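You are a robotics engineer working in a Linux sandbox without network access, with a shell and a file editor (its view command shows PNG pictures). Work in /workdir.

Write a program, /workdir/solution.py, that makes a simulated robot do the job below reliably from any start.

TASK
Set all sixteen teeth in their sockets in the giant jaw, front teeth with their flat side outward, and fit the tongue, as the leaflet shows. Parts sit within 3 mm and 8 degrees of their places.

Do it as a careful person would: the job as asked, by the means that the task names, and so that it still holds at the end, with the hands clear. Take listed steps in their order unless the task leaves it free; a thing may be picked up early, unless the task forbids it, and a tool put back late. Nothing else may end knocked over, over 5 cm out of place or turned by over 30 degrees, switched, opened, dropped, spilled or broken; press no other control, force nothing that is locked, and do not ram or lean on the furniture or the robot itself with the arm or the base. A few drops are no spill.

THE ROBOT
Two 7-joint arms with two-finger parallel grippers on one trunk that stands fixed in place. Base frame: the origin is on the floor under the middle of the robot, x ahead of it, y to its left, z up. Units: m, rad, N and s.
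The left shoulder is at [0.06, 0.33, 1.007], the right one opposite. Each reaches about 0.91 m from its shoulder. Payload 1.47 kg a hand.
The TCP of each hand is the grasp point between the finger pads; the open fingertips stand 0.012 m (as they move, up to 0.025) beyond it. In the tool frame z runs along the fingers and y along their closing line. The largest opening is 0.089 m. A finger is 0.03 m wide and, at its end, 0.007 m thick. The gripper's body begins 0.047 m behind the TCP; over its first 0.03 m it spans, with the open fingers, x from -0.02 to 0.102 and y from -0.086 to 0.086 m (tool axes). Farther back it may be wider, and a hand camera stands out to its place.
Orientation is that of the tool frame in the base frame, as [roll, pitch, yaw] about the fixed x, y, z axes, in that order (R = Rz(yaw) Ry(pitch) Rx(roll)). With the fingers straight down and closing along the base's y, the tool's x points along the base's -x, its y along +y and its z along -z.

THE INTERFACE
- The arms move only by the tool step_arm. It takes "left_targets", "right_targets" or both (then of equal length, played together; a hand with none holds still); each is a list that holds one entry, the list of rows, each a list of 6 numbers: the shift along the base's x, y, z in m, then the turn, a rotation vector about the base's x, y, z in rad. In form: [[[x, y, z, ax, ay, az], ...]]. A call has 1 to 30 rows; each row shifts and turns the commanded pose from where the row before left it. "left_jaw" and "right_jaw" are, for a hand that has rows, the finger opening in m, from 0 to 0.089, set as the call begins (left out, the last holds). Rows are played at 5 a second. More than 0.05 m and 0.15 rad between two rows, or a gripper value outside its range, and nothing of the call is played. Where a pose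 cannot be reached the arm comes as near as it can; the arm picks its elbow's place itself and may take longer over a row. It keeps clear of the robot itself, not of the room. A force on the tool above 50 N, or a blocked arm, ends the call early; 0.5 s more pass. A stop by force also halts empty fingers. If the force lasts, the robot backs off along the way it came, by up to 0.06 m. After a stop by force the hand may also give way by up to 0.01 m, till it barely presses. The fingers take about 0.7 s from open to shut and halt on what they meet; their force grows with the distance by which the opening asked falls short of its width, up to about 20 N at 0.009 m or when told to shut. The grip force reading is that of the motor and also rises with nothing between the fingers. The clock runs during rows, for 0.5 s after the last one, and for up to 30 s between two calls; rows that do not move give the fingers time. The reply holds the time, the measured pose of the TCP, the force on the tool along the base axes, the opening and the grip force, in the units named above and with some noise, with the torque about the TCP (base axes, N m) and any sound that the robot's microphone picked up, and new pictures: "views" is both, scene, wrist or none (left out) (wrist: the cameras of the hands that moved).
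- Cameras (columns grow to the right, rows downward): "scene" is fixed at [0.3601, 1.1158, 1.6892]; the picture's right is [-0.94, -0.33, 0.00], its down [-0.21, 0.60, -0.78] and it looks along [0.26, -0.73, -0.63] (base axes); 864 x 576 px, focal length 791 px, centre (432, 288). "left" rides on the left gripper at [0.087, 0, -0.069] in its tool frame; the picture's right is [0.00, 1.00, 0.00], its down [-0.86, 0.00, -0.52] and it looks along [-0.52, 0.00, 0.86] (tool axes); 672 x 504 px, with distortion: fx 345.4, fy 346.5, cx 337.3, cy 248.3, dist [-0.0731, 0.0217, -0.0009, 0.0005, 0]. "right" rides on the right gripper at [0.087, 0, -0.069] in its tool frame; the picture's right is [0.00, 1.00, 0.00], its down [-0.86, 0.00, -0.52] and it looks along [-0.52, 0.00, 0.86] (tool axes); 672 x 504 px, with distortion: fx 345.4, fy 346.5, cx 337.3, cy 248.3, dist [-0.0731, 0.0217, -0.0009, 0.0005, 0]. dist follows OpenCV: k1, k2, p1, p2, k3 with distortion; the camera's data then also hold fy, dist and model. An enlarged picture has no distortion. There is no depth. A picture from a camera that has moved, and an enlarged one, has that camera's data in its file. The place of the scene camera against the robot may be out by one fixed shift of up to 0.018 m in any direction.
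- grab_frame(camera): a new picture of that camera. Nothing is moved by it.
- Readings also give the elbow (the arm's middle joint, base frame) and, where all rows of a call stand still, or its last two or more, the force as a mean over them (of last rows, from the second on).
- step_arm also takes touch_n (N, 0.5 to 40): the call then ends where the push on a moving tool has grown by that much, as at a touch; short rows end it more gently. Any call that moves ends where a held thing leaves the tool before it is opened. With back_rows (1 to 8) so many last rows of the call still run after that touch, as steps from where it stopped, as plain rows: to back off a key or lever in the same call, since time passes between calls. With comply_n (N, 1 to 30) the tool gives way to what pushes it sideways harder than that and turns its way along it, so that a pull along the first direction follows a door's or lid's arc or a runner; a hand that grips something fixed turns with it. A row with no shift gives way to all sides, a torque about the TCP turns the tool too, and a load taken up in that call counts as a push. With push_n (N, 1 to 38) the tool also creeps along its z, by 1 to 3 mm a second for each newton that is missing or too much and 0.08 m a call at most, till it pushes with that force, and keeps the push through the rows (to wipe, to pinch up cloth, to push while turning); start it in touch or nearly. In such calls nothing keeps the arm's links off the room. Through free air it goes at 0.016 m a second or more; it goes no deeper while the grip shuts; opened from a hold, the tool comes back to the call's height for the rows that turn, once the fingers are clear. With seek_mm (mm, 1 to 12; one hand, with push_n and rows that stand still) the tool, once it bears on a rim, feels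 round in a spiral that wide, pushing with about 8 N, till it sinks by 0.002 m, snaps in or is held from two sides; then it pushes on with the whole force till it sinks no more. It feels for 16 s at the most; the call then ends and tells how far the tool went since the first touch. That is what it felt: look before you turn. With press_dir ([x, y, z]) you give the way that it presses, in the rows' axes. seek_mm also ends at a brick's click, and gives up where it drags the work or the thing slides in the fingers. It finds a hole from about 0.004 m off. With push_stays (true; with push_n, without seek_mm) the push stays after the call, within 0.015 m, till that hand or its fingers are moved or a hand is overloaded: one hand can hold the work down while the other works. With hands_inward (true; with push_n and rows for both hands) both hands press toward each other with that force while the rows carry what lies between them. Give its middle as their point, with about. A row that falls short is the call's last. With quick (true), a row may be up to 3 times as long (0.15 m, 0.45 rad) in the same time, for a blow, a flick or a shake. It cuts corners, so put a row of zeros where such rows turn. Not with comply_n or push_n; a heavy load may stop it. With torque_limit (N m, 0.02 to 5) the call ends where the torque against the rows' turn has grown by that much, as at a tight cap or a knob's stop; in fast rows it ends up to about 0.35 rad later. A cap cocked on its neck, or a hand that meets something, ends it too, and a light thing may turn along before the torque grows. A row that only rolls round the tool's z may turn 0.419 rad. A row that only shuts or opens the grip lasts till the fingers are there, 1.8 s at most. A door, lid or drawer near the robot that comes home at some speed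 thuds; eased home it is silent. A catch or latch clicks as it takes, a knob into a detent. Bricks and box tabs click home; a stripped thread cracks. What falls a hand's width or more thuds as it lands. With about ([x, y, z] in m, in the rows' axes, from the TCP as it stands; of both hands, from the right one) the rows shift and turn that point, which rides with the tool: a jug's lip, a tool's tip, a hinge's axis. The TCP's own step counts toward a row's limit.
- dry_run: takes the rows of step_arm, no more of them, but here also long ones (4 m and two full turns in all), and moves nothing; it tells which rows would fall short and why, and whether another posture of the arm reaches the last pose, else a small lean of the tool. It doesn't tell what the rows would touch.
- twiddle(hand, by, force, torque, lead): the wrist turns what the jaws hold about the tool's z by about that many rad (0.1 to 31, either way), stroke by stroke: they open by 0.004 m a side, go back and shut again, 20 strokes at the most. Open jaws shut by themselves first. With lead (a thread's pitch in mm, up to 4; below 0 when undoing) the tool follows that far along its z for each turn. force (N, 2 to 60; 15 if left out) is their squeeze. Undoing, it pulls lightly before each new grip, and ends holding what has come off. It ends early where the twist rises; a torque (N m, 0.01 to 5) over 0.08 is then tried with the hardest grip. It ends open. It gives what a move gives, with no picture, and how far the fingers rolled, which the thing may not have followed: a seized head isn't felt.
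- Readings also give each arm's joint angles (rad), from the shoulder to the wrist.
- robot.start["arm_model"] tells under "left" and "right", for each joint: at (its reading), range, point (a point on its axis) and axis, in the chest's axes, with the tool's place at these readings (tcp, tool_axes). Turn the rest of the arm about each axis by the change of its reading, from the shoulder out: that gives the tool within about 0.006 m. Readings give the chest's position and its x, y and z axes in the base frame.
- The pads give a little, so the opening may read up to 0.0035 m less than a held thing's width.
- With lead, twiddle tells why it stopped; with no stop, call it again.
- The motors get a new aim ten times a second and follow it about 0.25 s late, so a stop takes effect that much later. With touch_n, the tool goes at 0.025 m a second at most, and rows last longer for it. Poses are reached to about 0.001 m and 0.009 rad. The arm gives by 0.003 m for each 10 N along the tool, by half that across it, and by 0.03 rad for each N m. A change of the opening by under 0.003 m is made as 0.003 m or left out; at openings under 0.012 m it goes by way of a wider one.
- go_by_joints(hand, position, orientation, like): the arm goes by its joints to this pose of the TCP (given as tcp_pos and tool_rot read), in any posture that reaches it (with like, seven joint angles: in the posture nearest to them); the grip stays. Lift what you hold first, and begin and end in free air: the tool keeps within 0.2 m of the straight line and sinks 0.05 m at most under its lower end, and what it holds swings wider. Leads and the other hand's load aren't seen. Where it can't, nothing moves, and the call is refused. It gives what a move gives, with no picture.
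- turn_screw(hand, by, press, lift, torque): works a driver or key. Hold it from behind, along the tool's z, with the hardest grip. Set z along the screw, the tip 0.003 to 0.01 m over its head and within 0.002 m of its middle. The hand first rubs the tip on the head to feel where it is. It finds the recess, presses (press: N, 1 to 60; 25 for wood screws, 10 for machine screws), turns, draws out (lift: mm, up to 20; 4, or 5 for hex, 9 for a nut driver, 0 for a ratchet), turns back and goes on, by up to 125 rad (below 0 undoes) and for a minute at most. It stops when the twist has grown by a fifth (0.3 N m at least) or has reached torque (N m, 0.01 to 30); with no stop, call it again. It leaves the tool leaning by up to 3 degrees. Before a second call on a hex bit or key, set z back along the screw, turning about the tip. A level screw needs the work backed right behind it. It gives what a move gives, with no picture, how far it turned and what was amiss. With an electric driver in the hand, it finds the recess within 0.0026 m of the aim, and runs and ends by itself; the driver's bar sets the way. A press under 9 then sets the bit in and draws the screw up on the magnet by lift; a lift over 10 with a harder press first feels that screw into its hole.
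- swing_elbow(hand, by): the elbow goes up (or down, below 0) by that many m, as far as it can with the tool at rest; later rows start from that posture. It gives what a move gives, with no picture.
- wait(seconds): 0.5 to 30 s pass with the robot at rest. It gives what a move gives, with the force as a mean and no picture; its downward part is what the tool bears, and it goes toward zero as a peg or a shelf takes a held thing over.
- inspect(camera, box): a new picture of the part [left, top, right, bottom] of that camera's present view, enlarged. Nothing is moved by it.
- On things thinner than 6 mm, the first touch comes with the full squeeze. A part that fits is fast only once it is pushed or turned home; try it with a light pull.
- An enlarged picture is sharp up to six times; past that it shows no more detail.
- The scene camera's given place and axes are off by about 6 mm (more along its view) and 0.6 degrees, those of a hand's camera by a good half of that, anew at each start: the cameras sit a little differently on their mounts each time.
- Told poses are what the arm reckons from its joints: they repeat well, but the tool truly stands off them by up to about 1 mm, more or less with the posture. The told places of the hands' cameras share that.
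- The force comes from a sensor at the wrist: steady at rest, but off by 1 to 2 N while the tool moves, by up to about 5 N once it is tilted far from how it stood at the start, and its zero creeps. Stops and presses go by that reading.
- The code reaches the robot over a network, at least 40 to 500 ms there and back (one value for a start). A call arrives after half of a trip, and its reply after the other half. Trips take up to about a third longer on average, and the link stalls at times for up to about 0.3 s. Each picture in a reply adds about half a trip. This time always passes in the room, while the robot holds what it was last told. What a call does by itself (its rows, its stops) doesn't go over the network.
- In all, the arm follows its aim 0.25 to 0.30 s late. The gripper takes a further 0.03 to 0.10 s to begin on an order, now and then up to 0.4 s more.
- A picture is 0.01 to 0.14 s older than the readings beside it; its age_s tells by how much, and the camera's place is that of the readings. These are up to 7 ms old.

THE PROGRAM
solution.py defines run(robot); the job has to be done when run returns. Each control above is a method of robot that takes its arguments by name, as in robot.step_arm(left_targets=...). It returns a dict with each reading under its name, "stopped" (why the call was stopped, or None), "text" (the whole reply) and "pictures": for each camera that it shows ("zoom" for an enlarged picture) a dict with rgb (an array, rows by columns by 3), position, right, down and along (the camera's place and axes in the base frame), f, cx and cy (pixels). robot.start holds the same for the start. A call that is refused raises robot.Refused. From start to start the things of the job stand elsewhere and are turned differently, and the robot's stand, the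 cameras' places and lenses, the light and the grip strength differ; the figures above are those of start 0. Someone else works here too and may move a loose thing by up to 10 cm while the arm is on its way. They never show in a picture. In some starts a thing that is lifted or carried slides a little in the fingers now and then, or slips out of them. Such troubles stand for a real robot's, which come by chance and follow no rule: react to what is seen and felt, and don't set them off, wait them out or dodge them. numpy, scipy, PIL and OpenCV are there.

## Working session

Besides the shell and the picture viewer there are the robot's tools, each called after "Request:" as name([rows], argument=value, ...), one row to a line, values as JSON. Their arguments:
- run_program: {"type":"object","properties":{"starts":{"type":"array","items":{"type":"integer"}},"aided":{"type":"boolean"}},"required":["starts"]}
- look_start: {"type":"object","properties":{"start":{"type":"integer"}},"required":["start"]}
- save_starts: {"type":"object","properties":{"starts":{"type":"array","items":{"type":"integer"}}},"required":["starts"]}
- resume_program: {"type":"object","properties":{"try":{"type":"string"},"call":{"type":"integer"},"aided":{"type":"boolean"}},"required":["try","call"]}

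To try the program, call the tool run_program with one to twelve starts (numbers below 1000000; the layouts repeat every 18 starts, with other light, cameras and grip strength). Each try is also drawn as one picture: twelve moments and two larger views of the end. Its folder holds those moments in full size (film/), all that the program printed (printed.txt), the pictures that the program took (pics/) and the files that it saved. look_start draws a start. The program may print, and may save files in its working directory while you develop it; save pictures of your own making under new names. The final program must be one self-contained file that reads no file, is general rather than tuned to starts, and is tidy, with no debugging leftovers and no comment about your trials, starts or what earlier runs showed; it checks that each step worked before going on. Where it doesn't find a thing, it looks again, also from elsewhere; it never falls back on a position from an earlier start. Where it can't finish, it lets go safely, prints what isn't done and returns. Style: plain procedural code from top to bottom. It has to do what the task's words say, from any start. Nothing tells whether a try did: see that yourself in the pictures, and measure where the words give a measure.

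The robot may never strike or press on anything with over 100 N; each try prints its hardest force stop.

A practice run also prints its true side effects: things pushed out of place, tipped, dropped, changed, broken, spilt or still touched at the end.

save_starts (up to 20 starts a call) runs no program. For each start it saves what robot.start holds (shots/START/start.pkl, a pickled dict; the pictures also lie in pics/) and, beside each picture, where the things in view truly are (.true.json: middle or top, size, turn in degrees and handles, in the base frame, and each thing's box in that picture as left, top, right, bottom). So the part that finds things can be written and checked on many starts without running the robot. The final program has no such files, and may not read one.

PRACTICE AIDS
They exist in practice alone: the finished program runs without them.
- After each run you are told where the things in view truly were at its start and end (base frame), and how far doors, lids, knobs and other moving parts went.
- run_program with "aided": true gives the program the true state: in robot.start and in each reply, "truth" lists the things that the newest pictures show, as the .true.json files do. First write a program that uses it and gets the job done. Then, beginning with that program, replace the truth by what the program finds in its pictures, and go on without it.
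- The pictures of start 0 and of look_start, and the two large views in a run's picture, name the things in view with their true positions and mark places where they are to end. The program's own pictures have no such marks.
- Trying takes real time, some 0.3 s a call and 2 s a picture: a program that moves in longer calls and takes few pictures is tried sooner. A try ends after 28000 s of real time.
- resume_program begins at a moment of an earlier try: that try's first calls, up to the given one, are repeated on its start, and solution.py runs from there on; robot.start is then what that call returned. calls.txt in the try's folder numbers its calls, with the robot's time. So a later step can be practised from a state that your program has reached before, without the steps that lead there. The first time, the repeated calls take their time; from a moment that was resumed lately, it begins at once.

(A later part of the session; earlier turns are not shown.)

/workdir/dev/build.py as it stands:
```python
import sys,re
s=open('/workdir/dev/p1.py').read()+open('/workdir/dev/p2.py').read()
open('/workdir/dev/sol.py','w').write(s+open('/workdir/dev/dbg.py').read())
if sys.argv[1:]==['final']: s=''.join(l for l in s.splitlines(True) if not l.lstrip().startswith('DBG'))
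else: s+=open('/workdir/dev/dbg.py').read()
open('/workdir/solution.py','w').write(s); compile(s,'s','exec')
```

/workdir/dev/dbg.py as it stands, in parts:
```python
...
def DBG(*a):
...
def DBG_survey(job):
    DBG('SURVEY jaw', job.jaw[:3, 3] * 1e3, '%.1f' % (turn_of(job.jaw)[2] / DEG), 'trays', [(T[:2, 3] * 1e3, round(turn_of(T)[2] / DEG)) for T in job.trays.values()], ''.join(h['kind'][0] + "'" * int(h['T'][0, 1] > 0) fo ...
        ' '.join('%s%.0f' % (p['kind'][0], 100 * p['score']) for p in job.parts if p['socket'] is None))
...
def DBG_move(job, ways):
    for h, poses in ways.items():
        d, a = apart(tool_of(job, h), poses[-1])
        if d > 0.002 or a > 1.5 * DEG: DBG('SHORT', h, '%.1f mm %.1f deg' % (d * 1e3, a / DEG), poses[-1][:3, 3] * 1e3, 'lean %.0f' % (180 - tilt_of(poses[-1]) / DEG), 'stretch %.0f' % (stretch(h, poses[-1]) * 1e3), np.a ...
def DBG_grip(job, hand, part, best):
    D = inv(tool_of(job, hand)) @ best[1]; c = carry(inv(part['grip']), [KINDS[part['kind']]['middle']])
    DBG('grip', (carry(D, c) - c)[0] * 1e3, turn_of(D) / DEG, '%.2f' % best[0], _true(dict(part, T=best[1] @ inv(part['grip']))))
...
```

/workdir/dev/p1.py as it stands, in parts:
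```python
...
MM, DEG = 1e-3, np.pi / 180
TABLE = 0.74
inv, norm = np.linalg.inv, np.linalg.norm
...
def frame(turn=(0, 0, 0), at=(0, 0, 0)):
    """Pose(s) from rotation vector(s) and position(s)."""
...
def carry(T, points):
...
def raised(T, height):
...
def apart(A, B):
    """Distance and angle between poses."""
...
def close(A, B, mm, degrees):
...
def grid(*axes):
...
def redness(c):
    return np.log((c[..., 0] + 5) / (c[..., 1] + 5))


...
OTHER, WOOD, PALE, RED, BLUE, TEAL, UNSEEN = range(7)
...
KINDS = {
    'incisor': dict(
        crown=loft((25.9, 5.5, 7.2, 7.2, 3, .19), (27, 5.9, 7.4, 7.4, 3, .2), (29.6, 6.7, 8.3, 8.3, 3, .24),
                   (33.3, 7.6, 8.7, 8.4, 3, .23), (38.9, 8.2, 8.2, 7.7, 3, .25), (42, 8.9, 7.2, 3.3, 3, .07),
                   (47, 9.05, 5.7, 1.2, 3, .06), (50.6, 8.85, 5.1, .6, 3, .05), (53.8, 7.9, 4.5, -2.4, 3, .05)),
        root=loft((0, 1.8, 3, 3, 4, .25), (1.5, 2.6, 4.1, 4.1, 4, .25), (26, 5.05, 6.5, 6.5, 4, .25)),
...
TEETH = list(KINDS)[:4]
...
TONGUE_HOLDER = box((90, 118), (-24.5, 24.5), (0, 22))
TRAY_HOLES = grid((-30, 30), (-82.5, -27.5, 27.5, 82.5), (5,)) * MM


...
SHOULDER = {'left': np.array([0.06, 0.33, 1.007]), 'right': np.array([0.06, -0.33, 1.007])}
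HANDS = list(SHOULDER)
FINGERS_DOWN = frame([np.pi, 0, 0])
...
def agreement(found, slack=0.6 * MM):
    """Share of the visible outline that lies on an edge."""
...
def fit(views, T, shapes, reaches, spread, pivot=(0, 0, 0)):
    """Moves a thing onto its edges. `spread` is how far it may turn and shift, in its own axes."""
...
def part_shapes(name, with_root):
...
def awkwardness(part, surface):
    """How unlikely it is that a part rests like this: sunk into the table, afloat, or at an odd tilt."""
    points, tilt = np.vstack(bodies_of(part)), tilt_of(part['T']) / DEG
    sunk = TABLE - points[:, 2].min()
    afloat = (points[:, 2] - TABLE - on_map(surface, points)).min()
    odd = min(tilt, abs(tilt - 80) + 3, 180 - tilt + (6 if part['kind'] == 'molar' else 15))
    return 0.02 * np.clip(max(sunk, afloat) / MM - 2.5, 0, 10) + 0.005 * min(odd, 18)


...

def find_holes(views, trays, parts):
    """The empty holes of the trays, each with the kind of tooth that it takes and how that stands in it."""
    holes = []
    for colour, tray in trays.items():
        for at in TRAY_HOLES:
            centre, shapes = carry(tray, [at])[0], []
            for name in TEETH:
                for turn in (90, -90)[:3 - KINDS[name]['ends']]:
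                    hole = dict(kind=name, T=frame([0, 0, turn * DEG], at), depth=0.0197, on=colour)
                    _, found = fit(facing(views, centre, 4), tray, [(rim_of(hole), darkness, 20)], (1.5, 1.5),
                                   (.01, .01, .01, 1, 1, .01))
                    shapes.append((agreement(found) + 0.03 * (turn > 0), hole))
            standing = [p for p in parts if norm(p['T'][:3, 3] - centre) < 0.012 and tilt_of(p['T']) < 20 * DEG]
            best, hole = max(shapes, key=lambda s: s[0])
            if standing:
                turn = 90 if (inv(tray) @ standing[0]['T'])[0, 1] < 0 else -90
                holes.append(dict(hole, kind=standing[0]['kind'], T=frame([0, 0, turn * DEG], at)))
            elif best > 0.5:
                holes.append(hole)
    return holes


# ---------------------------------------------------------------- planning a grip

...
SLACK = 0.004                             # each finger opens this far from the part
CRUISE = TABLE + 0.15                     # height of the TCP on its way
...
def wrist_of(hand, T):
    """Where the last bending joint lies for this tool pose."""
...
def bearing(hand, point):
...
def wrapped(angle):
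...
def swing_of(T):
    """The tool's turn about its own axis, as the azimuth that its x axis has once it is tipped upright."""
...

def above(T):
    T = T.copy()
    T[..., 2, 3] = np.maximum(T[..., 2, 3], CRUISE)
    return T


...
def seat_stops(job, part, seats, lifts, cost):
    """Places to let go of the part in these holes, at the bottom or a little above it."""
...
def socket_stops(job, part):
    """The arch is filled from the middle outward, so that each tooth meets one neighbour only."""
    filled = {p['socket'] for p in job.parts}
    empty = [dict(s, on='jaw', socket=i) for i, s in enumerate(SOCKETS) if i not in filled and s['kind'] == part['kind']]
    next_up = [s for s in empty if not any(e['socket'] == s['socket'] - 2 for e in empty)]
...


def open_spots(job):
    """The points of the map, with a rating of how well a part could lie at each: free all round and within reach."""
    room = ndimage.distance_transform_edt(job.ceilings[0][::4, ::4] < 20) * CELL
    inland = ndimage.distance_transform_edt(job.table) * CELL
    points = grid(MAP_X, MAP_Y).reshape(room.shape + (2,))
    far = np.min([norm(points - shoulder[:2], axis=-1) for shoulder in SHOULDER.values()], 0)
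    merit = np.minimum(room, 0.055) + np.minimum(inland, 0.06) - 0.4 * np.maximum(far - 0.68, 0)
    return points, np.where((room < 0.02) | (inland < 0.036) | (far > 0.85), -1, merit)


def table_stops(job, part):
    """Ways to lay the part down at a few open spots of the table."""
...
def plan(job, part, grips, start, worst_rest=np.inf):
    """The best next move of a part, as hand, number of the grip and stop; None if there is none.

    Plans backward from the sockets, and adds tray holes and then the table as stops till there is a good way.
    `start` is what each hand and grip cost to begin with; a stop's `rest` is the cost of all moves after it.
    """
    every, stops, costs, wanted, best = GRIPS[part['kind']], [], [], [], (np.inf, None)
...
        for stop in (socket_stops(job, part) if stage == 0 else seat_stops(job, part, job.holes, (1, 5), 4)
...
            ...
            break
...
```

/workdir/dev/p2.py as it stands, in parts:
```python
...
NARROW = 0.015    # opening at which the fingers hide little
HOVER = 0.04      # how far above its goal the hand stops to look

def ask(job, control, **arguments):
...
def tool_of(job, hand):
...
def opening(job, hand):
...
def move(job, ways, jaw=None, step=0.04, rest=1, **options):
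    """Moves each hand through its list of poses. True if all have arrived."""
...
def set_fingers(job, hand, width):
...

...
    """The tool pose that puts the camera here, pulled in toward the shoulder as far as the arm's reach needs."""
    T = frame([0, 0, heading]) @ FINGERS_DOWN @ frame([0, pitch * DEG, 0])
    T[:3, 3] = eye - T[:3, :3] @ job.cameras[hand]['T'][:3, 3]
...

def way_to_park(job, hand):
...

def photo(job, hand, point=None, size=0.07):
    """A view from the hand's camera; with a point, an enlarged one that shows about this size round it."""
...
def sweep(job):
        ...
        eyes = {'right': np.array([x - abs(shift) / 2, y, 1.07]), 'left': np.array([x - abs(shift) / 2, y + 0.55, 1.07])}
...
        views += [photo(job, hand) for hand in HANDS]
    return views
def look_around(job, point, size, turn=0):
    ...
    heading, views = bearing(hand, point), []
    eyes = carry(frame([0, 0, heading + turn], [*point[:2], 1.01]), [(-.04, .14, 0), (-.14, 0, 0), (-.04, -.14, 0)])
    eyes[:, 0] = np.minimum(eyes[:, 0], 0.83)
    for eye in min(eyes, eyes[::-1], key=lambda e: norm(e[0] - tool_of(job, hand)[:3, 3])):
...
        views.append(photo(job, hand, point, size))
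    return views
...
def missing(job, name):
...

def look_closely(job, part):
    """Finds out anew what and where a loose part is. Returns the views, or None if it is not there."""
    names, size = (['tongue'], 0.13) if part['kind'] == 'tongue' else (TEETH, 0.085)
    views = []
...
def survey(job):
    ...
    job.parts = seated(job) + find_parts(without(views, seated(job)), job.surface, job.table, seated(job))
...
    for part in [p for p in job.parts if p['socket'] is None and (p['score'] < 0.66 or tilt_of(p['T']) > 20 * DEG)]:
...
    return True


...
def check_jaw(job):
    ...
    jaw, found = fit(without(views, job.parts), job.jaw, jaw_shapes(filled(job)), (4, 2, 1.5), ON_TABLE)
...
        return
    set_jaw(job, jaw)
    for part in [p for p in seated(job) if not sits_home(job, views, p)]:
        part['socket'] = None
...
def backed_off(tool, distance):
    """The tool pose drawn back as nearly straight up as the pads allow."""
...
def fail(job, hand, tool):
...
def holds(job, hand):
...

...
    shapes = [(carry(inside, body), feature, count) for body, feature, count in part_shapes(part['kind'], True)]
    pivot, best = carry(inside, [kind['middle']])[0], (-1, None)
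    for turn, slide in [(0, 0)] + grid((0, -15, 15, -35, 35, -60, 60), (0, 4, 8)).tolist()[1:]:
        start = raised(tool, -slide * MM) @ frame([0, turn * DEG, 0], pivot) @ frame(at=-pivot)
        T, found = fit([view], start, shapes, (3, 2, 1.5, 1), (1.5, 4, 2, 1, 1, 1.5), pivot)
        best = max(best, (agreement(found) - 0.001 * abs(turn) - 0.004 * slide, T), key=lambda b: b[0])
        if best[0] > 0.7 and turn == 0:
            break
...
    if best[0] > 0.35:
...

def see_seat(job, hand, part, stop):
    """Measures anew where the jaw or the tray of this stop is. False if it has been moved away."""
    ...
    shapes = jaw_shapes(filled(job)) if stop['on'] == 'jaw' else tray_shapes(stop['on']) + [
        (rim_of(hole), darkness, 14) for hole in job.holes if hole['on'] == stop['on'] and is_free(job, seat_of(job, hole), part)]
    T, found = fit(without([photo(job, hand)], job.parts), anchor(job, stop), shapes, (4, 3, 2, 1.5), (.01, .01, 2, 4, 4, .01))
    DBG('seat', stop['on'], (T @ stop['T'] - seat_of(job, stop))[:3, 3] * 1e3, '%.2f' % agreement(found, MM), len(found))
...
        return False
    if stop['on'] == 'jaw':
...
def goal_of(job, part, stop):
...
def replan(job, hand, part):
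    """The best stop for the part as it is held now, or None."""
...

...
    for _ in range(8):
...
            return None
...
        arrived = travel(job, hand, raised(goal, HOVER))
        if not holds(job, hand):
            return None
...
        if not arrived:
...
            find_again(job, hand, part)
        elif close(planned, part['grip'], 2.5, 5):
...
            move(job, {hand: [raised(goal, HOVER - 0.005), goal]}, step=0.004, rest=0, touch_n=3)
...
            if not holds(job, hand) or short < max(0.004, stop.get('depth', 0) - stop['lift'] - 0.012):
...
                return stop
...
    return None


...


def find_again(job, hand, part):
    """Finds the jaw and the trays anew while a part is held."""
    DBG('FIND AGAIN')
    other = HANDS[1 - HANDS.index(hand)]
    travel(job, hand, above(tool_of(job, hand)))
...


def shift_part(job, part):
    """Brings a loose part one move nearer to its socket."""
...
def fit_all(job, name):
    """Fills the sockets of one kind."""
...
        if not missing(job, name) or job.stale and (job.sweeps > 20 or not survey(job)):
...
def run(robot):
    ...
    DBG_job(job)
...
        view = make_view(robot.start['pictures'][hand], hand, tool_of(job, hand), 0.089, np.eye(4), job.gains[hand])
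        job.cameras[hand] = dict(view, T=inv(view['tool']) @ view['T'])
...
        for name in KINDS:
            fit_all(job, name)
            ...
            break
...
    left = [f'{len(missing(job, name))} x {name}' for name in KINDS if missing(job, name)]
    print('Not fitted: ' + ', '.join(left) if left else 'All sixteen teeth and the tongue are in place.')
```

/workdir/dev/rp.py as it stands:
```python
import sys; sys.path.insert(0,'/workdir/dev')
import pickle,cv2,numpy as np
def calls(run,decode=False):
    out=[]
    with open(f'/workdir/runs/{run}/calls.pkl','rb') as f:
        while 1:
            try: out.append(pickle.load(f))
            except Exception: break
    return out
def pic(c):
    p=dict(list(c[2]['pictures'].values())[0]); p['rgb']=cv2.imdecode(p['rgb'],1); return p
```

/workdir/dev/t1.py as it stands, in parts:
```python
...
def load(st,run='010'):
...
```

View /workdir/v/a.png

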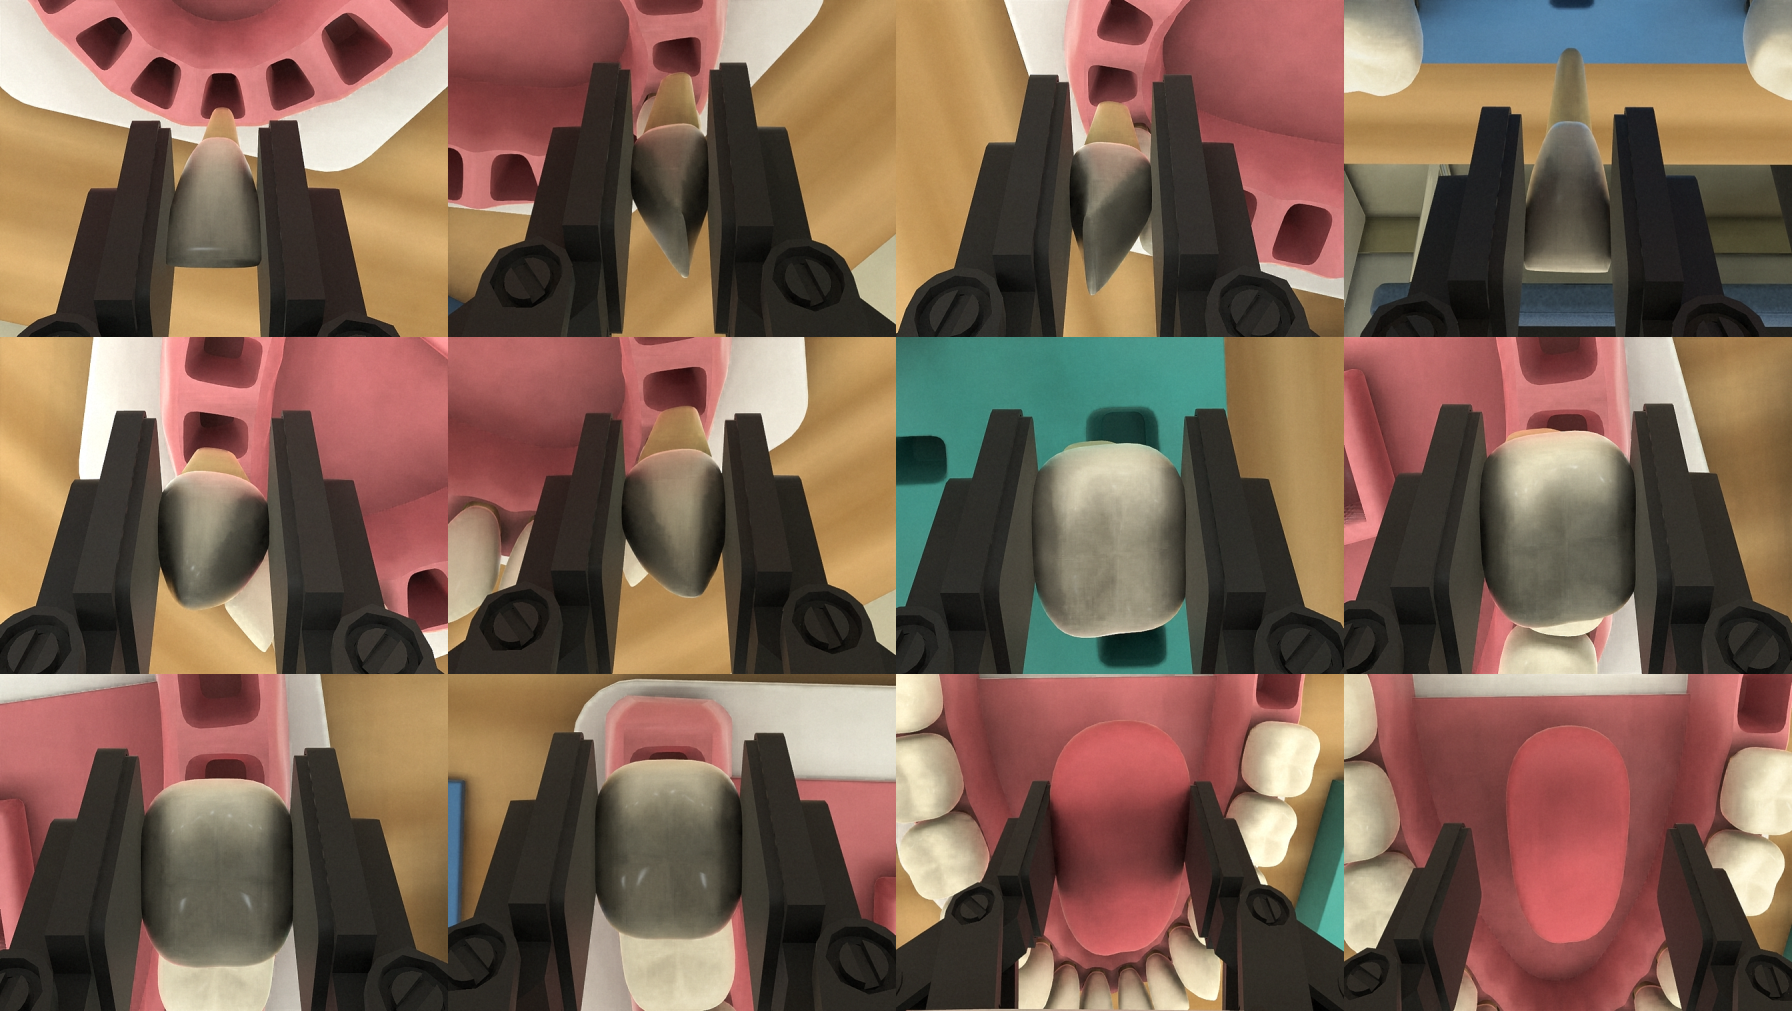

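```bash
cd /workdir; cat > dev/t7.py <<'E'
from rp import *
from p1 import *
np.set_printoptions(suppress=True,linewidth=200,precision=0)
def tool(s,h): return frame(Rotation.from_euler('xyz',s[h+'_tool_rot']).as_rotvec(),s[h+'_tcp_pos'])
for run in sys.argv[1:]:
  C=calls(run); truth=None; held=None; line=''
  for i,(n,a,r) in enumerate(C):
    for h in HANDS:
        if n=='step_arm' and a.get(h+'_jaw')==0 and r[h+'_gripper_width']>0.005:
            T=tool(r,h); t=min([t for t in truth if 'jaw' not in t['name']],key=lambda t:norm(t['centre']-T[:3,3]))
            p0=carry(inv(T),[t['centre']])[0]; held=h; print(line); t0=r['time']
            line=f"{i} {t['name'][:3]} {h[0]} tilt{t['tilt']} down{-T[2,:3]*10}:"; k=0
    if held and r.get(held+'_gripper_width') is not None and (r[held+'_gripper_width']<0.004 or n=='step_arm' and a.get(held+'_jaw',0)>0):
        if r[held+'_gripper_width']<0.004: line+=f' DROP@{i} '+str(r['stopped'])
        held=None
    if r.get('truth') and r['pictures']: 
        truth=r['truth']
        if held and n=='inspect' and k<3:
            T=tool(r,held); t=min([t for t in truth if 'jaw' not in t['name']],key=lambda t:norm(t['centre']-T[:3,3])); k+=1
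            line+=f" {r['time']-t0:.0f}s {(carry(inv(T),[t['centre']])[0]-p0)*1e3} t{t['tilt']}"
  print(line)
E
cd dev; python t7.py 012_start7 012_start5 | head -48; python - <<'E'
import glob,json,numpy as np
for s in range(18):
    for f in glob.glob(f'/workdir/shots/{s}/**/*scene.json',recursive=True)[:1]:
        j=json.load(open(f)); print(s,np.round(j['position'],2),np.round(j['along'],2),round(j['f']),end=' | ')
E
```

```text
0 [0.36 1.12 1.69] [ 0.26 -0.73 -0.63] 791 | 1 [ 0.44 -0.32  1.5 ] [ 0.23  0.6  -0.76] 661 | 2 [0.33 1.14 1.83] [ 0.27 -0.67 -0.69] 791 | 3 [0.47 1.2  1.84] [ 0.17 -0.71 -0.68] 791 | 4 [ 0.53 -0.76  1.66] [ 0.16  0.71 -0.68] 791 | 5 [0.58 0.87 1.66] [-0.01 -0.67 -0.74] 704 | 6 [0.54 0.94 1.5 ] [ 0.06 -0.78 -0.63] 772 | 7 [0.45 0.51 1.62] [ 0.27 -0.42 -0.87] 662 | 8 [ 0.2  -0.52  1.72] [ 0.34  0.57 -0.75] 791 | 9 [0.26 0.78 1.62] [ 0.4  -0.61 -0.68] 791 | 10 [0.15 0.64 1.66] [ 0.48 -0.47 -0.74] 791 | 11 [0.29 1.12 1.62] [ 0.36 -0.71 -0.6 ] 791 | 12 [0.44 0.78 1.7 ] [ 0.2  -0.56 -0.8 ] 791 | 13 [0.49 0.8  1.71] [ 0.2  -0.55 -0.81] 791 | 14 [ 0.36 -0.9   1.74] [ 0.27  0.67 -0.69] 791 | 15 [0.18 0.57 1.76] [ 0.45 -0.44 -0.78] 791 | 16 [0.21 0.65 1.75] [ 0.4  -0.47 -0.79] 791 | 17 [ 0.68 -0.73  1.42] [-0.03  0.77 -0.63] 725 | Traceback (most recent call last):
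  File "/workdir/dev/t7.py", line 19, in <module>
    T=tool(r,held); t=min([t for t in truth if 'jaw' not in t['name']],key=lambda t:norm(t['centre']-T[:3,3])); k+=1
  File "/workdir/dev/t7.py", line 4, in tool
    def tool(s,h): return frame(Rotation.from_euler('xyz',s[h+'_tool_rot']).as_rotvec(),s[h+'_tcp_pos'])
                                                          ~^^^^^^^^^^^^^^^
KeyError: 'right_tool_rot'
```

```bash
cd /workdir/dev; sed -i "s/^  for i,(n,a,r) in enumerate(C):/  S={}\n  for i,(n,a,r0) in enumerate(C):\n    S.update(r0); r=dict(S,truth=r0.get('truth'))/" t7.py; python t7.py 012_start7 012_start5 | head -48
```

```text
67 inc r tilt0 down[-3.  0. 10.]: 5s [ 1. -1. -1.] t1
86 inc l tilt0 down[-1.  0. 10.]: 6s [-0.  0.  0.] t3
105 inc r tilt0 down[-3.  0. 10.]: 4s [ 0.  0. -1.] t1
124 inc l tilt82 down[-9. -1.  4.]: 8s [-1. -0.  0.] t1
141 inc l tilt0 down[-0. -0. 10.]: 5s [-1.  1. -0.] t2
160 can r tilt0 down[-4. -0.  9.]: 5s [ 1.  1. -1.] t1 8s [ 1.  0. -0.] t0
182 can l tilt0 down[-1.  0. 10.]: 5s [-0.  1. -1.] t2
200 pre l tilt0 down[ 0. -0. 10.]: 7s [-2. -2.  0.] t2
219 pre r tilt0 down[-3. -0. 10.]: 7s [-0.  1. -0.] t2
238 pre l tilt0 down[-0. -0. 10.]: 7s [-3. -0.  0.] t6 10s [-2. -0.  0.] t4
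260 pre r tilt0 down[-4.  0.  9.]: 7s [0. 0. 1.] t0
279 mol l tilt0 down[-1. -0. 10.]: 6s [ 0.  1. -0.] t3
297 mol l tilt0 down[-4. -0.  9.]: 7s [-2. -1. -1.] t3
316 mol r tilt0 down[-5.  0.  9.]: 7s [ 1. -1. -3.] t8 11s [ 1. -1. -3.] t41 14s [ 1. -1. -3.] t10
391 mol r tilt0 down[4. 0. 9.]: 7s [-8.  1. 46.] t0
409 mol r tilt0 down[-5.  0.  9.]: 7s [-0.  1. -0.] t2
428 mol l tilt0 down[-4.  0.  9.]: 5s [ 0. -1. -0.] t1
445 mol l tilt0 down[-5. -0.  9.]: 7s [-1. -0.  0.] t1
974 mol l tilt0 down[-3. -2.  9.]: 7s [ 147. -110.   81.] t0

74 inc l tilt0 down[-5.  0.  9.]: 10s [-0. -2.  0.] t1 13s [ 1. -1. -0.] t28 16s [ 0. -1. -0.] t13
158 inc r tilt0 down[-4. -0.  9.]: 4s [ 0. -1. -0.] t2 5s [ 0. -1. -1.] t2 6s [-0. -1. -0.] t2
216 inc l tilt0 down[ 0.  0. 10.]: 5s [ 0. -1. -0.] t2
234 inc l tilt0 down[-3.  0. 10.]: 5s [ 0. -0. -0.] t1
392 inc l tilt84 down[ 1. -0. 10.]: 10s [-0.  0. -1.] t81
410 inc l tilt82 down[ 7. -0.  7.]: 8s [ 0.  1. -0.] t3
427 inc l tilt1 down[-0.  0. 10.]: 5s [-1. -0. -0.] t1
662 can l tilt0 down[-8.  0.  6.]: 6s [ 0. -0. -1.] t0 9s [ 0.  0. -1.] t10 14s [ 0.  0. -1.] t9
745 pre l tilt0 down[-3.  0. 10.]: 4s [-0.  0.  0.] t2 7s [0. 1. 1.] t6 10s [-0.  0.  0.] t5
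977 mol l tilt0 down[-1.  0. 10.]: 3s [-0.  1.  0.] t0 5s [ 0. -0.  0.] t0 9s [-0.  1.  0.] t1
1026 mol l tilt0 down[-4. -0.  9.]: 4s [-0. -0. -0.] t3 7s [ 0.  0. -0.] t3 12s [ 0. -0. -0.] t1
1096 mol l tilt0 down[-1.  0. 10.]: 3s [ 0.  0. -1.] t3 6s [ 0. -1. -0.] t3 11s [-0. -1. -0.] t3
1598 pre r tilt0 down[-7.  0.  7.]: 6s [ 0. -0.  0.] t1 11s [1. 1. 0.] t5 14s [0. 1. 0.] t5
```

```bash
cd /workdir; grep "^ *[0-9]" runs/012_start7/log.txt | awk '($1>=228 && $1<=238)||($1>=306 && $1<=316)' | cut -c1-170; python - <<'E'
s=open('dev/p1.py').read()
def rep(a,b,n=1):
    global s
    assert s.count(a)>=1,a
    s=s.replace(a,b)
rep("    return np.log((c[..., 0] + 5) / (c[..., 1] + 5))","    return 2 * np.log((c[..., 0] + 5) / (c[..., 1] + 5))")
rep("TRAY_HOLES = grid((-30, 30), (-82.5, -27.5, 27.5, 82.5), (5,)) * MM\n",
"""HOLES = [dict(kind=TEETH[number], depth=0.0197, T=frame([0, 0, 90 * DEG], at * MM), on=colour)
         for colour, numbers in ((TEAL, (1, 0, 3, 2, 3, 3, 2, 0)), (BLUE, (3, 2, 0, 3, 2, 0, 3, 1)))
         for number, at in zip(numbers, grid((-30, 30), (-82.5, -27.5, 27.5, 82.5), (5,)))]
""")
a=s.index("def find_holes("); b=s.index("# ---------------------------------------------------------------- planning a grip")
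s=s[:a]+s[b:]
rep("seat_stops(job, part, job.holes, (1, 5), 4)","hole_stops(job, part)")
rep("""def open_spots(""","""def hole_stops(job, part):
    return seat_stops(job, part, [hole for hole in HOLES if hole['on'] in job.trays], (1, 5), 4)


def open_spots(""")
rep("""        for stop in (socket_stops(job, part) if stage == 0 else hole_stops(job, part)
                     if stage == 1 else table_stops(job, part)):
""","""        for stop in stops_at(job, part):
""")
rep("for stage, good in enumerate((7, 16, 0)):","for stage, (stops_at, good) in enumerate(((socket_stops, 7), (hole_stops, 16), (table_stops, 0))):")
rep("return seat_stops(job, part, next_up, (1, 4, 8, 11), 0)","return [] if job.stale else seat_stops(job, part, next_up, (1, 4, 8, 11), 0)")
rep("""    odd = min(tilt, abs""","""    odd = min(3 * tilt, abs""")
rep("0.005 * min(odd, 18)","0.006 * min(odd, 18)")
rep('''def above(T):
    T = T.copy()
    T[..., 2, 3] = np.maximum(T[..., 2, 3], CRUISE)''','''def above(T, height=CRUISE):
    T = T.copy()
    T[..., 2, 3] = np.maximum(T[..., 2, 3], height)''')
open('dev/p1.py','w').write(s)

s=open('dev/p2.py').read()
a=s.index("def way_to_park("); b=s.index("def photo(")
s=s[:a]+'''def posture(hand, T):
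    """Joint angles that come near this tool pose with the elbow on top."""
    arm, side = wrist_of(hand, T) - SHOULDER[hand], -1 if hand == 'left' else 1
    reach, heading, slope = min(norm(arm), 0.648), np.arctan2(arm[1], arm[0]), np.arccos(arm[2] / norm(arm))
    upper, fore = (np.arccos((a * a + reach ** 2 - b * b) / (2 * a * reach)) for a, b in (LINKS, LINKS[::-1]))
    upper, fore = slope - upper - 0.177, slope + fore + 0.223
    tool = np.arctan2(T[:2, 2] @ [np.cos(heading), np.sin(heading)], T[2, 2]) % (2 * np.pi)
    return [side * heading, upper, 0, fore - upper, 0, tool - fore, -side * wrapped(swing_of(T) - heading)]


def fly(job, hand, goal, height=CRUISE + 0.01):
    """Goes up, and then by the joints to this height above the goal; that keeps the arm from winding itself up."""
    if tool_of(job, hand)[2, 3] < height - 0.005:
        move(job, {hand: [above(tool_of(job, hand), height)]}, rest=0)
    T = above(goal, height)
    try:
        ask(job, 'go_by_joints', hand=hand, position=T[:3, 3].tolist(), like=[float(q) for q in posture(hand, T)],
            orientation=Rotation.from_matrix(T[:3, :3]).as_euler('xyz').tolist())
        DBG_fly(job, hand, T, posture(hand, T))
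    except job.robot.Refused as why:
        DBG('REFUSED', why)
        move(job, {hand: [T]})


def park(job, hand):
    eye = np.array([0.45, SHOULDER[hand][1] * 1.6, 1.13])
    goal = eye_pose(job, hand, eye, 31)
    if not close(tool_of(job, hand), goal, 30, 30):
        fly(job, hand, goal)


def travel(job, hand, goal, jaw):
    """Parks the other hand, then brings this empty one to the goal from above."""
    park(job, HANDS[1 - HANDS.index(hand)])
    fly(job, hand, goal)
    return move(job, {hand: [goal]}, jaw)


def bring(job, hand, goal):
    """Carries a part to the goal, low and straight if the arm can."""
    if move(job, {hand: [above(tool_of(job, hand)), above(goal), goal]}) or not holds(job, hand):
        return holds(job, hand)
    fly(job, hand, goal, CRUISE + 0.03)
    return move(job, {hand: [goal]}) and holds(job, hand)


'''+s[b:]
rep('''def eye_pose(job, hand, eye, heading, pitch):''','''def eye_pose(job, hand, eye, pitch):''')
rep("T = frame([0, 0, heading]) @ FINGERS_DOWN @ frame([0, pitch","T = frame([0, 0, bearing(hand, eye)]) @ FINGERS_DOWN @ frame([0, pitch")
rep('''        move(job, {hand: [above(tool_of(job, hand)), eye_pose(job, hand, eye, bearing(hand, eye), pitch)]
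                   for hand, eye in eyes.items()}, NARROW)
''','''        goals = {hand: [eye_pose(job, hand, eye, pitch)] for hand, eye in eyes.items()}
        for hand in [] if views else HANDS[::-1]:
            fly(job, hand, goals[hand][0])
        move(job, goals, NARROW)
''')
rep("[*point[:2], 1.01]), [(-.04, .14, 0), (-.14, 0, 0), (-.04, -.14, 0)])","[*point[:2], 1.015]), [(-.05, .14, 0), (-.14, 0, 0), (-.05, -.14, 0)])")
rep('''        travel(job, hand, eye_pose(job, hand, eye, heading, 38), NARROW)
''','''        goal = eye_pose(job, hand, eye, 38)
        move(job, {hand: [goal]}) if views else travel(job, hand, goal, NARROW)
''')
rep("    job.holes = find_holes(views, job.trays, job.parts)\n","")
rep("for hole in job.holes if","for hole in HOLES if")
rep("    move(job, {hand: way_to_park(job, hand) for hand in HANDS})\n","    for hand in HANDS:\n        park(job, hand)\n")
rep("HOVER = 0.04 ","LINKS = (0.2977, 0.3512)    # upper arm and forearm\nHOVER = 0.04 ")
a=s.index("def see_grip("); b=s.index("def see_seat(")
s=s[:a]+'''def see_grip(job, hand, part):
    """Measures how the part sits in the fingers now."""
    kind, tool = KINDS[part['kind']], tool_of(job, hand)
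    inside = inv(part['grip'])
    view = photo(job, hand, carry(tool @ inside, [kind['middle'] * 0.8])[0], 0.12 if part['kind'] == 'tongue' else 0.07)
    view['hidden'][:int(view['centre'][1] + 0.67 * view['f'])] = 0
    shapes = [(carry(inside, body), likeness, count) for body, _, count in part_shapes(part['kind'], True)]
    T, found = fit([view], tool, shapes, (2, 1.5, 1), (.7, .5, 1, .4, .7, .4), carry(inside, [kind['middle']])[0])
    best = agreement(found), T
    DBG_grip(job, hand, part, best)
    part['grip'] = inv(best[1] @ inside) @ tool
    part['T'] = tool @ inv(part['grip'])


'''+s[b:]
a=s.index("def place("); b=s.index("def shift_part(")
s=s[:a]+'''def place(job, hand, part, stop):
    """Takes the held part to its stop and lets go. Returns the stop that it was left at, or None."""
    for _ in range(5):
        if stop is None or not holds(job, hand):
            break
        planned, goal = part['grip'], goal_of(job, part, stop)
        if not bring(job, hand, raised(goal, 0.06)):
            fail(job, hand, goal)
        elif not see_seat(job, hand, part, stop):
            job.stale = True
            job.trays.pop(stop['on'], None)
        else:
            see_grip(job, hand, part)
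            if close(planned, part['grip'], 2.5, 5):
                goal = goal_of(job, part, stop)
                move(job, {hand: [raised(goal, 0.034)]}, step=0.015, rest=0)
                move(job, {hand: [goal]}, step=0.004, rest=0, touch_n=3)
                short = (tool_of(job, hand) - goal)[2, 3]
                DBG('lowered, short %.1f' % (short / MM), job.now[hand + '_wrist_force'])
                if holds(job, hand) and short < max(0.004, stop.get('depth', 0) - stop['lift'] - 0.012):
                    let_go(job, hand)
                    return stop
                fail(job, hand, goal)
                move(job, {hand: [raised(goal, HOVER)]}, step=0.01, rest=0)
        stop = replan(job, hand, part) if holds(job, hand) else None
    if holds(job, hand):
        set_down(job, hand)
    return None


def let_go(job, hand):
    set_fingers(job, hand, min(opening(job, hand) + 2 * SLACK + MM, 0.089))
    move(job, {hand: [backed_off(tool_of(job, hand), HOVER)]}, step=0.015)


def set_down(job, hand):
    """Leaves what the hand holds on an open spot of the table, whichever way up."""
    DBG('SET DOWN')
    points, merit = open_spots(job)
    spot = points.reshape(-1, 2)[(merit - np.maximum(norm(points - SHOULDER[hand][:2], axis=-1) - 0.68, 0)).argmax()]
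    goal = frame([0, 0, bearing(hand, spot)], [*spot, TABLE + 0.02]) @ FINGERS_DOWN @ frame([0, 25 * DEG, 0])
    bring(job, hand, above(goal))
    move(job, {hand: [goal]}, step=0.004, rest=0, touch_n=2)
    let_go(job, hand)


'''+s[b:]
rep("    DBG_survey(job)\n","    job.stale = False\n    DBG_survey(job)\n")
rep("        look_closely(job, part)\n    job.stale = False\n","        look_closely(job, part)\n")
rep("    if agreement(found) < 0.35:\n        job.stale","    if agreement(found, MM) < 0.35:\n        job.stale")
rep("DBG('check jaw %.2f' % agreement(found))","DBG('check jaw %.2f' % agreement(found, MM))")
rep('''        else:
            job.stale = True


def run''','''        elif searches == 2:
            return
        else:
            job.stale, searches = True, searches + 1


def run''')
rep('''    for _ in range(6 + 3 * len(missing(job, name))):''','''    searches = 0
    for _ in range(6 + 3 * len(missing(job, name))):''')
rep("    for _ in range(3):\n        for name in KINDS:","    for _ in range(2):\n        for name in KINDS:")
open('dev/p2.py','w').write(s)
s=open('dev/dbg.py').read()
rep("''.join(h['kind'][0] + \"'\" * int(h['T'][0, 1] > 0) for h in job.holes),","")
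rep(", job.now['text'][:150])",")")
rep("def DBG_grip(","""def DBG_fly(job, h, T, like):
    d, a = apart(tool_of(job, h), T); q = np.array(job.now[h + '_joint angles'])
    if d > 0.003 or a > 2 * DEG or abs(q - like).max() > 0.9 or job.now['stopped']: DBG('FLY', h, '%.1f mm %.1f deg' % (d * 1e3, a / DEG), q, np.array(like), job.now['stopped'])
def DBG_grip(""")
open('dev/dbg.py','w').write(s)
E
python dev/build.py
```

```text
 234   442 look pre [705.  252.7  43.4] tilt 7 yaw 178 sc 0.75/0.73 moved 0.5 7 | true pre d [-0.4 -2.2 -0.6] tilt 0 yaw -180
 234   442 plan cost 0.7
 234   442 PLAN premolar left pinch 0 across -4 deep 8 lean 3>8 jaw 8 lift 1.0
 236   448 pre pre [705.6 252.2  44.3] tilt 6 yaw 179 sc 1.01/0.96 moved 1.2 2 | true pre d [-1.3 -1.4 -1.4] tilt 0 yaw -180
 238   453 gripped 25.2 of 25.6 [0.0, -0.2, -0.1]
 312   594 look mol [ 649.2 -151.6   41.3] tilt 0 yaw 173 sc 0.98/0.92 moved 1.1 0 | true mol d [-0.2 -0.4  0.6] tilt 0 yaw 173
 312   594 plan cost 1.6
 312   594 PLAN molar right pinch 1 across -8 deep 8 lean 30>30 jaw 11 lift 1.0
 314   599 pre mol [ 649.4 -151.3   41.6] tilt 0 yaw 173 sc 1.00/0.99 moved 0.4 0 | true mol d [-0.4 -0.7  0.4] tilt 0 yaw 173
 316   604 gripped 29.2 of 29.5 [0.2, -0.5, 0.7]
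```

Request:
run_program(starts=[5,2,6,8], aided=true)

```text
start 5: the program ran to its end; ended at 682 s after 495 calls; force stops 0; side effects: none; picture: runs/013_start5/film.png
truly, at the start (base frame, m): giant jaw middle [0.717, 0.12, 0.762], turned -87.0 degrees; incisor tooth middle [0.644, 0.413, 0.772], turned -90.0 degrees; incisor tooth middle [0.75, 0.486, 0.772], turned -105.0 degrees; incisor tooth middle [0.621, -0.211, 0.767], turned 101.0 degrees; incisor tooth middle [0.64, -0.184, 0.767], turned -150.0 degrees; canine tooth middle [0.704, 0.468, 0.774], turned -90.0 degrees; canine tooth middle [0.68, -0.216, 0.774], turned -88.0 degrees; premolar tooth middle [0.644, 0.357, 0.77], turned -90.0 degrees; premolar tooth middle [0.704, 0.303, 0.77], turned -90.0 degrees; premolar tooth middle [0.673, -0.051, 0.77], turned -88.0 degrees; premolar tooth middle [0.735, -0.103, 0.77], turned -88.0 degrees; molar tooth middle [0.644, 0.468, 0.769], turned -90.0 degrees; molar tooth middle [0.644, 0.303, 0.769], turned -90.0 degrees; molar tooth middle [0.704, 0.413, 0.769], turned -90.0 degrees; molar tooth middle [0.675, -0.106, 0.769], turned -88.0 degrees; molar tooth middle [0.738, -0.158, 0.769], turned -88.0 degrees
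truly, at the end (base frame, m): giant jaw middle [0.717, 0.12, 0.762], turned -87.0 degrees; incisor tooth middle [0.637, 0.107, 0.786], turned -71.0 degrees; incisor tooth middle [0.646, 0.091, 0.786], turned -48.0 degrees; incisor tooth middle [0.636, 0.126, 0.786], turned -102.0 degrees; incisor tooth middle [0.643, 0.142, 0.786], turned -124.0 degrees; canine tooth middle [0.661, 0.077, 0.789], turned -33.0 degrees; canine tooth middle [0.657, 0.157, 0.789], turned -139.0 degrees; premolar tooth middle [0.675, 0.171, 0.784], turned -149.0 degrees; premolar tooth middle [0.697, 0.181, 0.784], turned 24.0 degrees; premolar tooth middle [0.682, 0.066, 0.784], turned -25.0 degrees; premolar tooth middle [0.703, 0.058, 0.784], turned 161.0 degrees; molar tooth middle [0.724, 0.191, 0.783], turned -163.0 degrees; molar tooth middle [0.732, 0.05, 0.783], turned -11.0 degrees; molar tooth middle [0.759, 0.2, 0.783], turned -169.0 degrees; molar tooth middle [0.767, 0.045, 0.783], turned -5.0 degrees; molar tooth middle [0.802, 0.044, 0.783], turned -179.0 degrees
All sixteen teeth and the tongue are in place.

start 2: the program ran to its end; ended at 798 s after 517 calls; force stops 0; side effects: none; picture: runs/013_start2/film.png
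truly, at the start (base frame, m): giant jaw middle [0.74, 0.13, 0.762], turned -90.0 degrees; incisor tooth middle [0.604, 0.441, 0.767], turned 148.0 degrees; incisor tooth middle [0.784, 0.458, 0.772], turned 134.0 degrees; incisor tooth middle [0.76, -0.052, 0.767], turned -73.0 degrees; incisor tooth middle [0.72, -0.042, 0.772], turned -90.0 degrees; canine tooth middle [0.704, 0.468, 0.774], turned -90.0 degrees; canine tooth middle [0.66, -0.207, 0.774], turned -90.0 degrees; premolar tooth middle [0.644, 0.357, 0.77], turned -90.0 degrees; premolar tooth middle [0.704, 0.303, 0.77], turned -90.0 degrees; premolar tooth middle [0.66, -0.043, 0.77], turned -90.0 degrees; premolar tooth middle [0.72, -0.098, 0.77], turned -90.0 degrees; molar tooth middle [0.644, 0.468, 0.769], turned -90.0 degrees; molar tooth middle [0.644, 0.303, 0.769], turned -90.0 degrees; molar tooth middle [0.704, 0.413, 0.769], turned -90.0 degrees; molar tooth middle [0.66, -0.097, 0.769], turned -90.0 degrees; molar tooth middle [0.72, -0.152, 0.769], turned -90.0 degrees
truly, at the end (base frame, m): giant jaw middle [0.74, 0.13, 0.762], turned -90.0 degrees; incisor tooth middle [0.659, 0.139, 0.786], turned -103.0 degrees; incisor tooth middle [0.668, 0.104, 0.786], turned -53.0 degrees; incisor tooth middle [0.659, 0.121, 0.786], turned -78.0 degrees; incisor tooth middle [0.667, 0.156, 0.786], turned -128.0 degrees; canine tooth middle [0.682, 0.09, 0.789], turned -38.0 degrees; canine tooth middle [0.682, 0.17, 0.789], turned -142.0 degrees; premolar tooth middle [0.701, 0.182, 0.784], turned -152.0 degrees; premolar tooth middle [0.723, 0.191, 0.784], turned 21.0 degrees; premolar tooth middle [0.701, 0.077, 0.784], turned -27.0 degrees; premolar tooth middle [0.723, 0.068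, 0.784], turned 159.0 degrees; molar tooth middle [0.786, 0.207, 0.783], turned -172.0 degrees; molar tooth middle [0.751, 0.2, 0.783], turned 14.0 degrees; molar tooth middle [0.821, 0.211, 0.783], turned -178.0 degrees; molar tooth middle [0.751, 0.059, 0.783], turned -14.0 degrees; molar tooth middle [0.786, 0.052, 0.783], turned 172.0 degrees
All sixteen teeth and the tongue are in place.

start 6: the program ran to its end; ended at 713 s after 475 calls; force stops 0; side effects: none; picture: runs/013_start6/film.png
truly, at the start (base frame, m): giant jaw middle [0.74, 0.03, 0.762], turned -90.0 degrees; incisor tooth middle [0.653, 0.307, 0.772], turned -89.0 degrees; incisor tooth middle [0.754, 0.372, 0.772], turned -171.0 degrees; incisor tooth middle [0.621, -0.292, 0.767], turned -17.0 degrees; incisor tooth middle [0.72, -0.142, 0.772], turned -90.0 degrees; canine tooth middle [0.712, 0.363, 0.774], turned -89.0 degrees; canine tooth middle [0.66, -0.307, 0.774], turned -90.0 degrees; premolar tooth middle [0.654, 0.252, 0.77], turned -89.0 degrees; premolar tooth middle [0.714, 0.198, 0.77], turned -89.0 degrees; premolar tooth middle [0.66, -0.143, 0.77], turned -90.0 degrees; premolar tooth middle [0.72, -0.198, 0.77], turned -90.0 degrees; molar tooth middle [0.652, 0.362, 0.769], turned -89.0 degrees; molar tooth middle [0.654, 0.197, 0.769], turned -89.0 degrees; molar tooth middle [0.713, 0.308, 0.769], turned -89.0 degrees; molar tooth middle [0.66, -0.197, 0.769], turned -90.0 degrees; molar tooth middle [0.72, -0.252, 0.769], turned -90.0 degrees
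truly, at the end (base frame, m): giant jaw middle [0.74, 0.03, 0.762], turned -90.0 degrees; incisor tooth middle [0.668, 0.005, 0.786], turned -53.0 degrees; incisor tooth middle [0.668, 0.055, 0.786], turned -127.0 degrees; incisor tooth middle [0.659, 0.02, 0.786], turned -76.0 degrees; incisor tooth middle [0.659, 0.039, 0.786], turned -104.0 degrees; canine tooth middle [0.682, -0.01, 0.789], turned -38.0 degrees; canine tooth middle [0.682, 0.07, 0.789], turned -142.0 degrees; premolar tooth middle [0.702, 0.082, 0.784], turned 28.0 degrees; premolar tooth middle [0.723, 0.092, 0.784], turned 21.0 degrees; premolar tooth middle [0.702, -0.023, 0.784], turned 152.0 degrees; premolar tooth middle [0.723, -0.032, 0.784], turned 160.0 degrees; molar tooth middle [0.751, 0.101, 0.783], turned -166.0 degrees; molar tooth middle [0.786, 0.107, 0.783], turned 8.0 degrees; molar tooth middle [0.821, 0.11, 0.783], turned 2.0 degrees; molar tooth middle [0.751, -0.041, 0.783], turned 165.0 degrees; molar tooth middle [0.82, -0.051, 0.783], turned 178.0 degrees
All sixteen teeth and the tongue are in place.

start 8: the program ran to its end; ended at 716 s after 510 calls; force stops 0; side effects: none; picture: runs/013_start8/film.png
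truly, at the start (base frame, m): giant jaw middle [0.74, 0.13, 0.762], turned -90.0 degrees; incisor tooth middle [0.615, 0.414, 0.772], turned -92.0 degrees; incisor tooth middle [0.738, 0.487, 0.772], turned 73.0 degrees; incisor tooth middle [0.65, -0.152, 0.772], turned -96.0 degrees; incisor tooth middle [0.721, -0.049, 0.772], turned -96.0 degrees; canine tooth middle [0.677, 0.467, 0.774], turned -92.0 degrees; canine tooth middle [0.644, -0.207, 0.774], turned -96.0 degrees; premolar tooth middle [0.614, 0.359, 0.77], turned -92.0 degrees; premolar tooth middle [0.672, 0.302, 0.77], turned -92.0 degrees; premolar tooth middle [0.618, -0.013, 0.765], turned -121.0 degrees; premolar tooth middle [0.715, -0.104, 0.77], turned -96.0 degrees; molar tooth middle [0.617, 0.469, 0.769], turned -92.0 degrees; molar tooth middle [0.612, 0.304, 0.769], turned -92.0 degrees; molar tooth middle [0.675, 0.412, 0.769], turned -92.0 degrees; molar tooth middle [0.656, -0.098, 0.769], turned -96.0 degrees; molar tooth middle [0.709, -0.159, 0.769], turned -96.0 degrees
truly, at the end (base frame, m): giant jaw middle [0.74, 0.13, 0.762], turned -90.0 degrees; incisor tooth middle [0.659, 0.139, 0.786], turned -104.0 degrees; incisor tooth middle [0.668, 0.105, 0.786], turned -54.0 degrees; incisor tooth middle [0.667, 0.156, 0.786], turned -127.0 degrees; incisor tooth middle [0.659, 0.121, 0.786], turned -74.0 degrees; canine tooth middle [0.682, 0.09, 0.789], turned -38.0 degrees; canine tooth middle [0.682, 0.17, 0.789], turned -140.0 degrees; premolar tooth middle [0.701, 0.182, 0.784], turned -152.0 degrees; premolar tooth middle [0.723, 0.192, 0.784], turned 21.0 degrees; premolar tooth middle [0.702, 0.078, 0.784], turned 152.0 degrees; premolar tooth middle [0.723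, 0.068, 0.784], turned 160.0 degrees; molar tooth middle [0.786, 0.207, 0.783], turned -172.0 degrees; molar tooth middle [0.752, 0.2, 0.783], turned 14.0 degrees; molar tooth middle [0.821, 0.211, 0.783], turned -178.0 degrees; molar tooth middle [0.751, 0.059, 0.783], turned -15.0 degrees; molar tooth middle [0.821, 0.049, 0.783], turned 178.0 degrees
All sixteen teeth and the tongue are in place.
```

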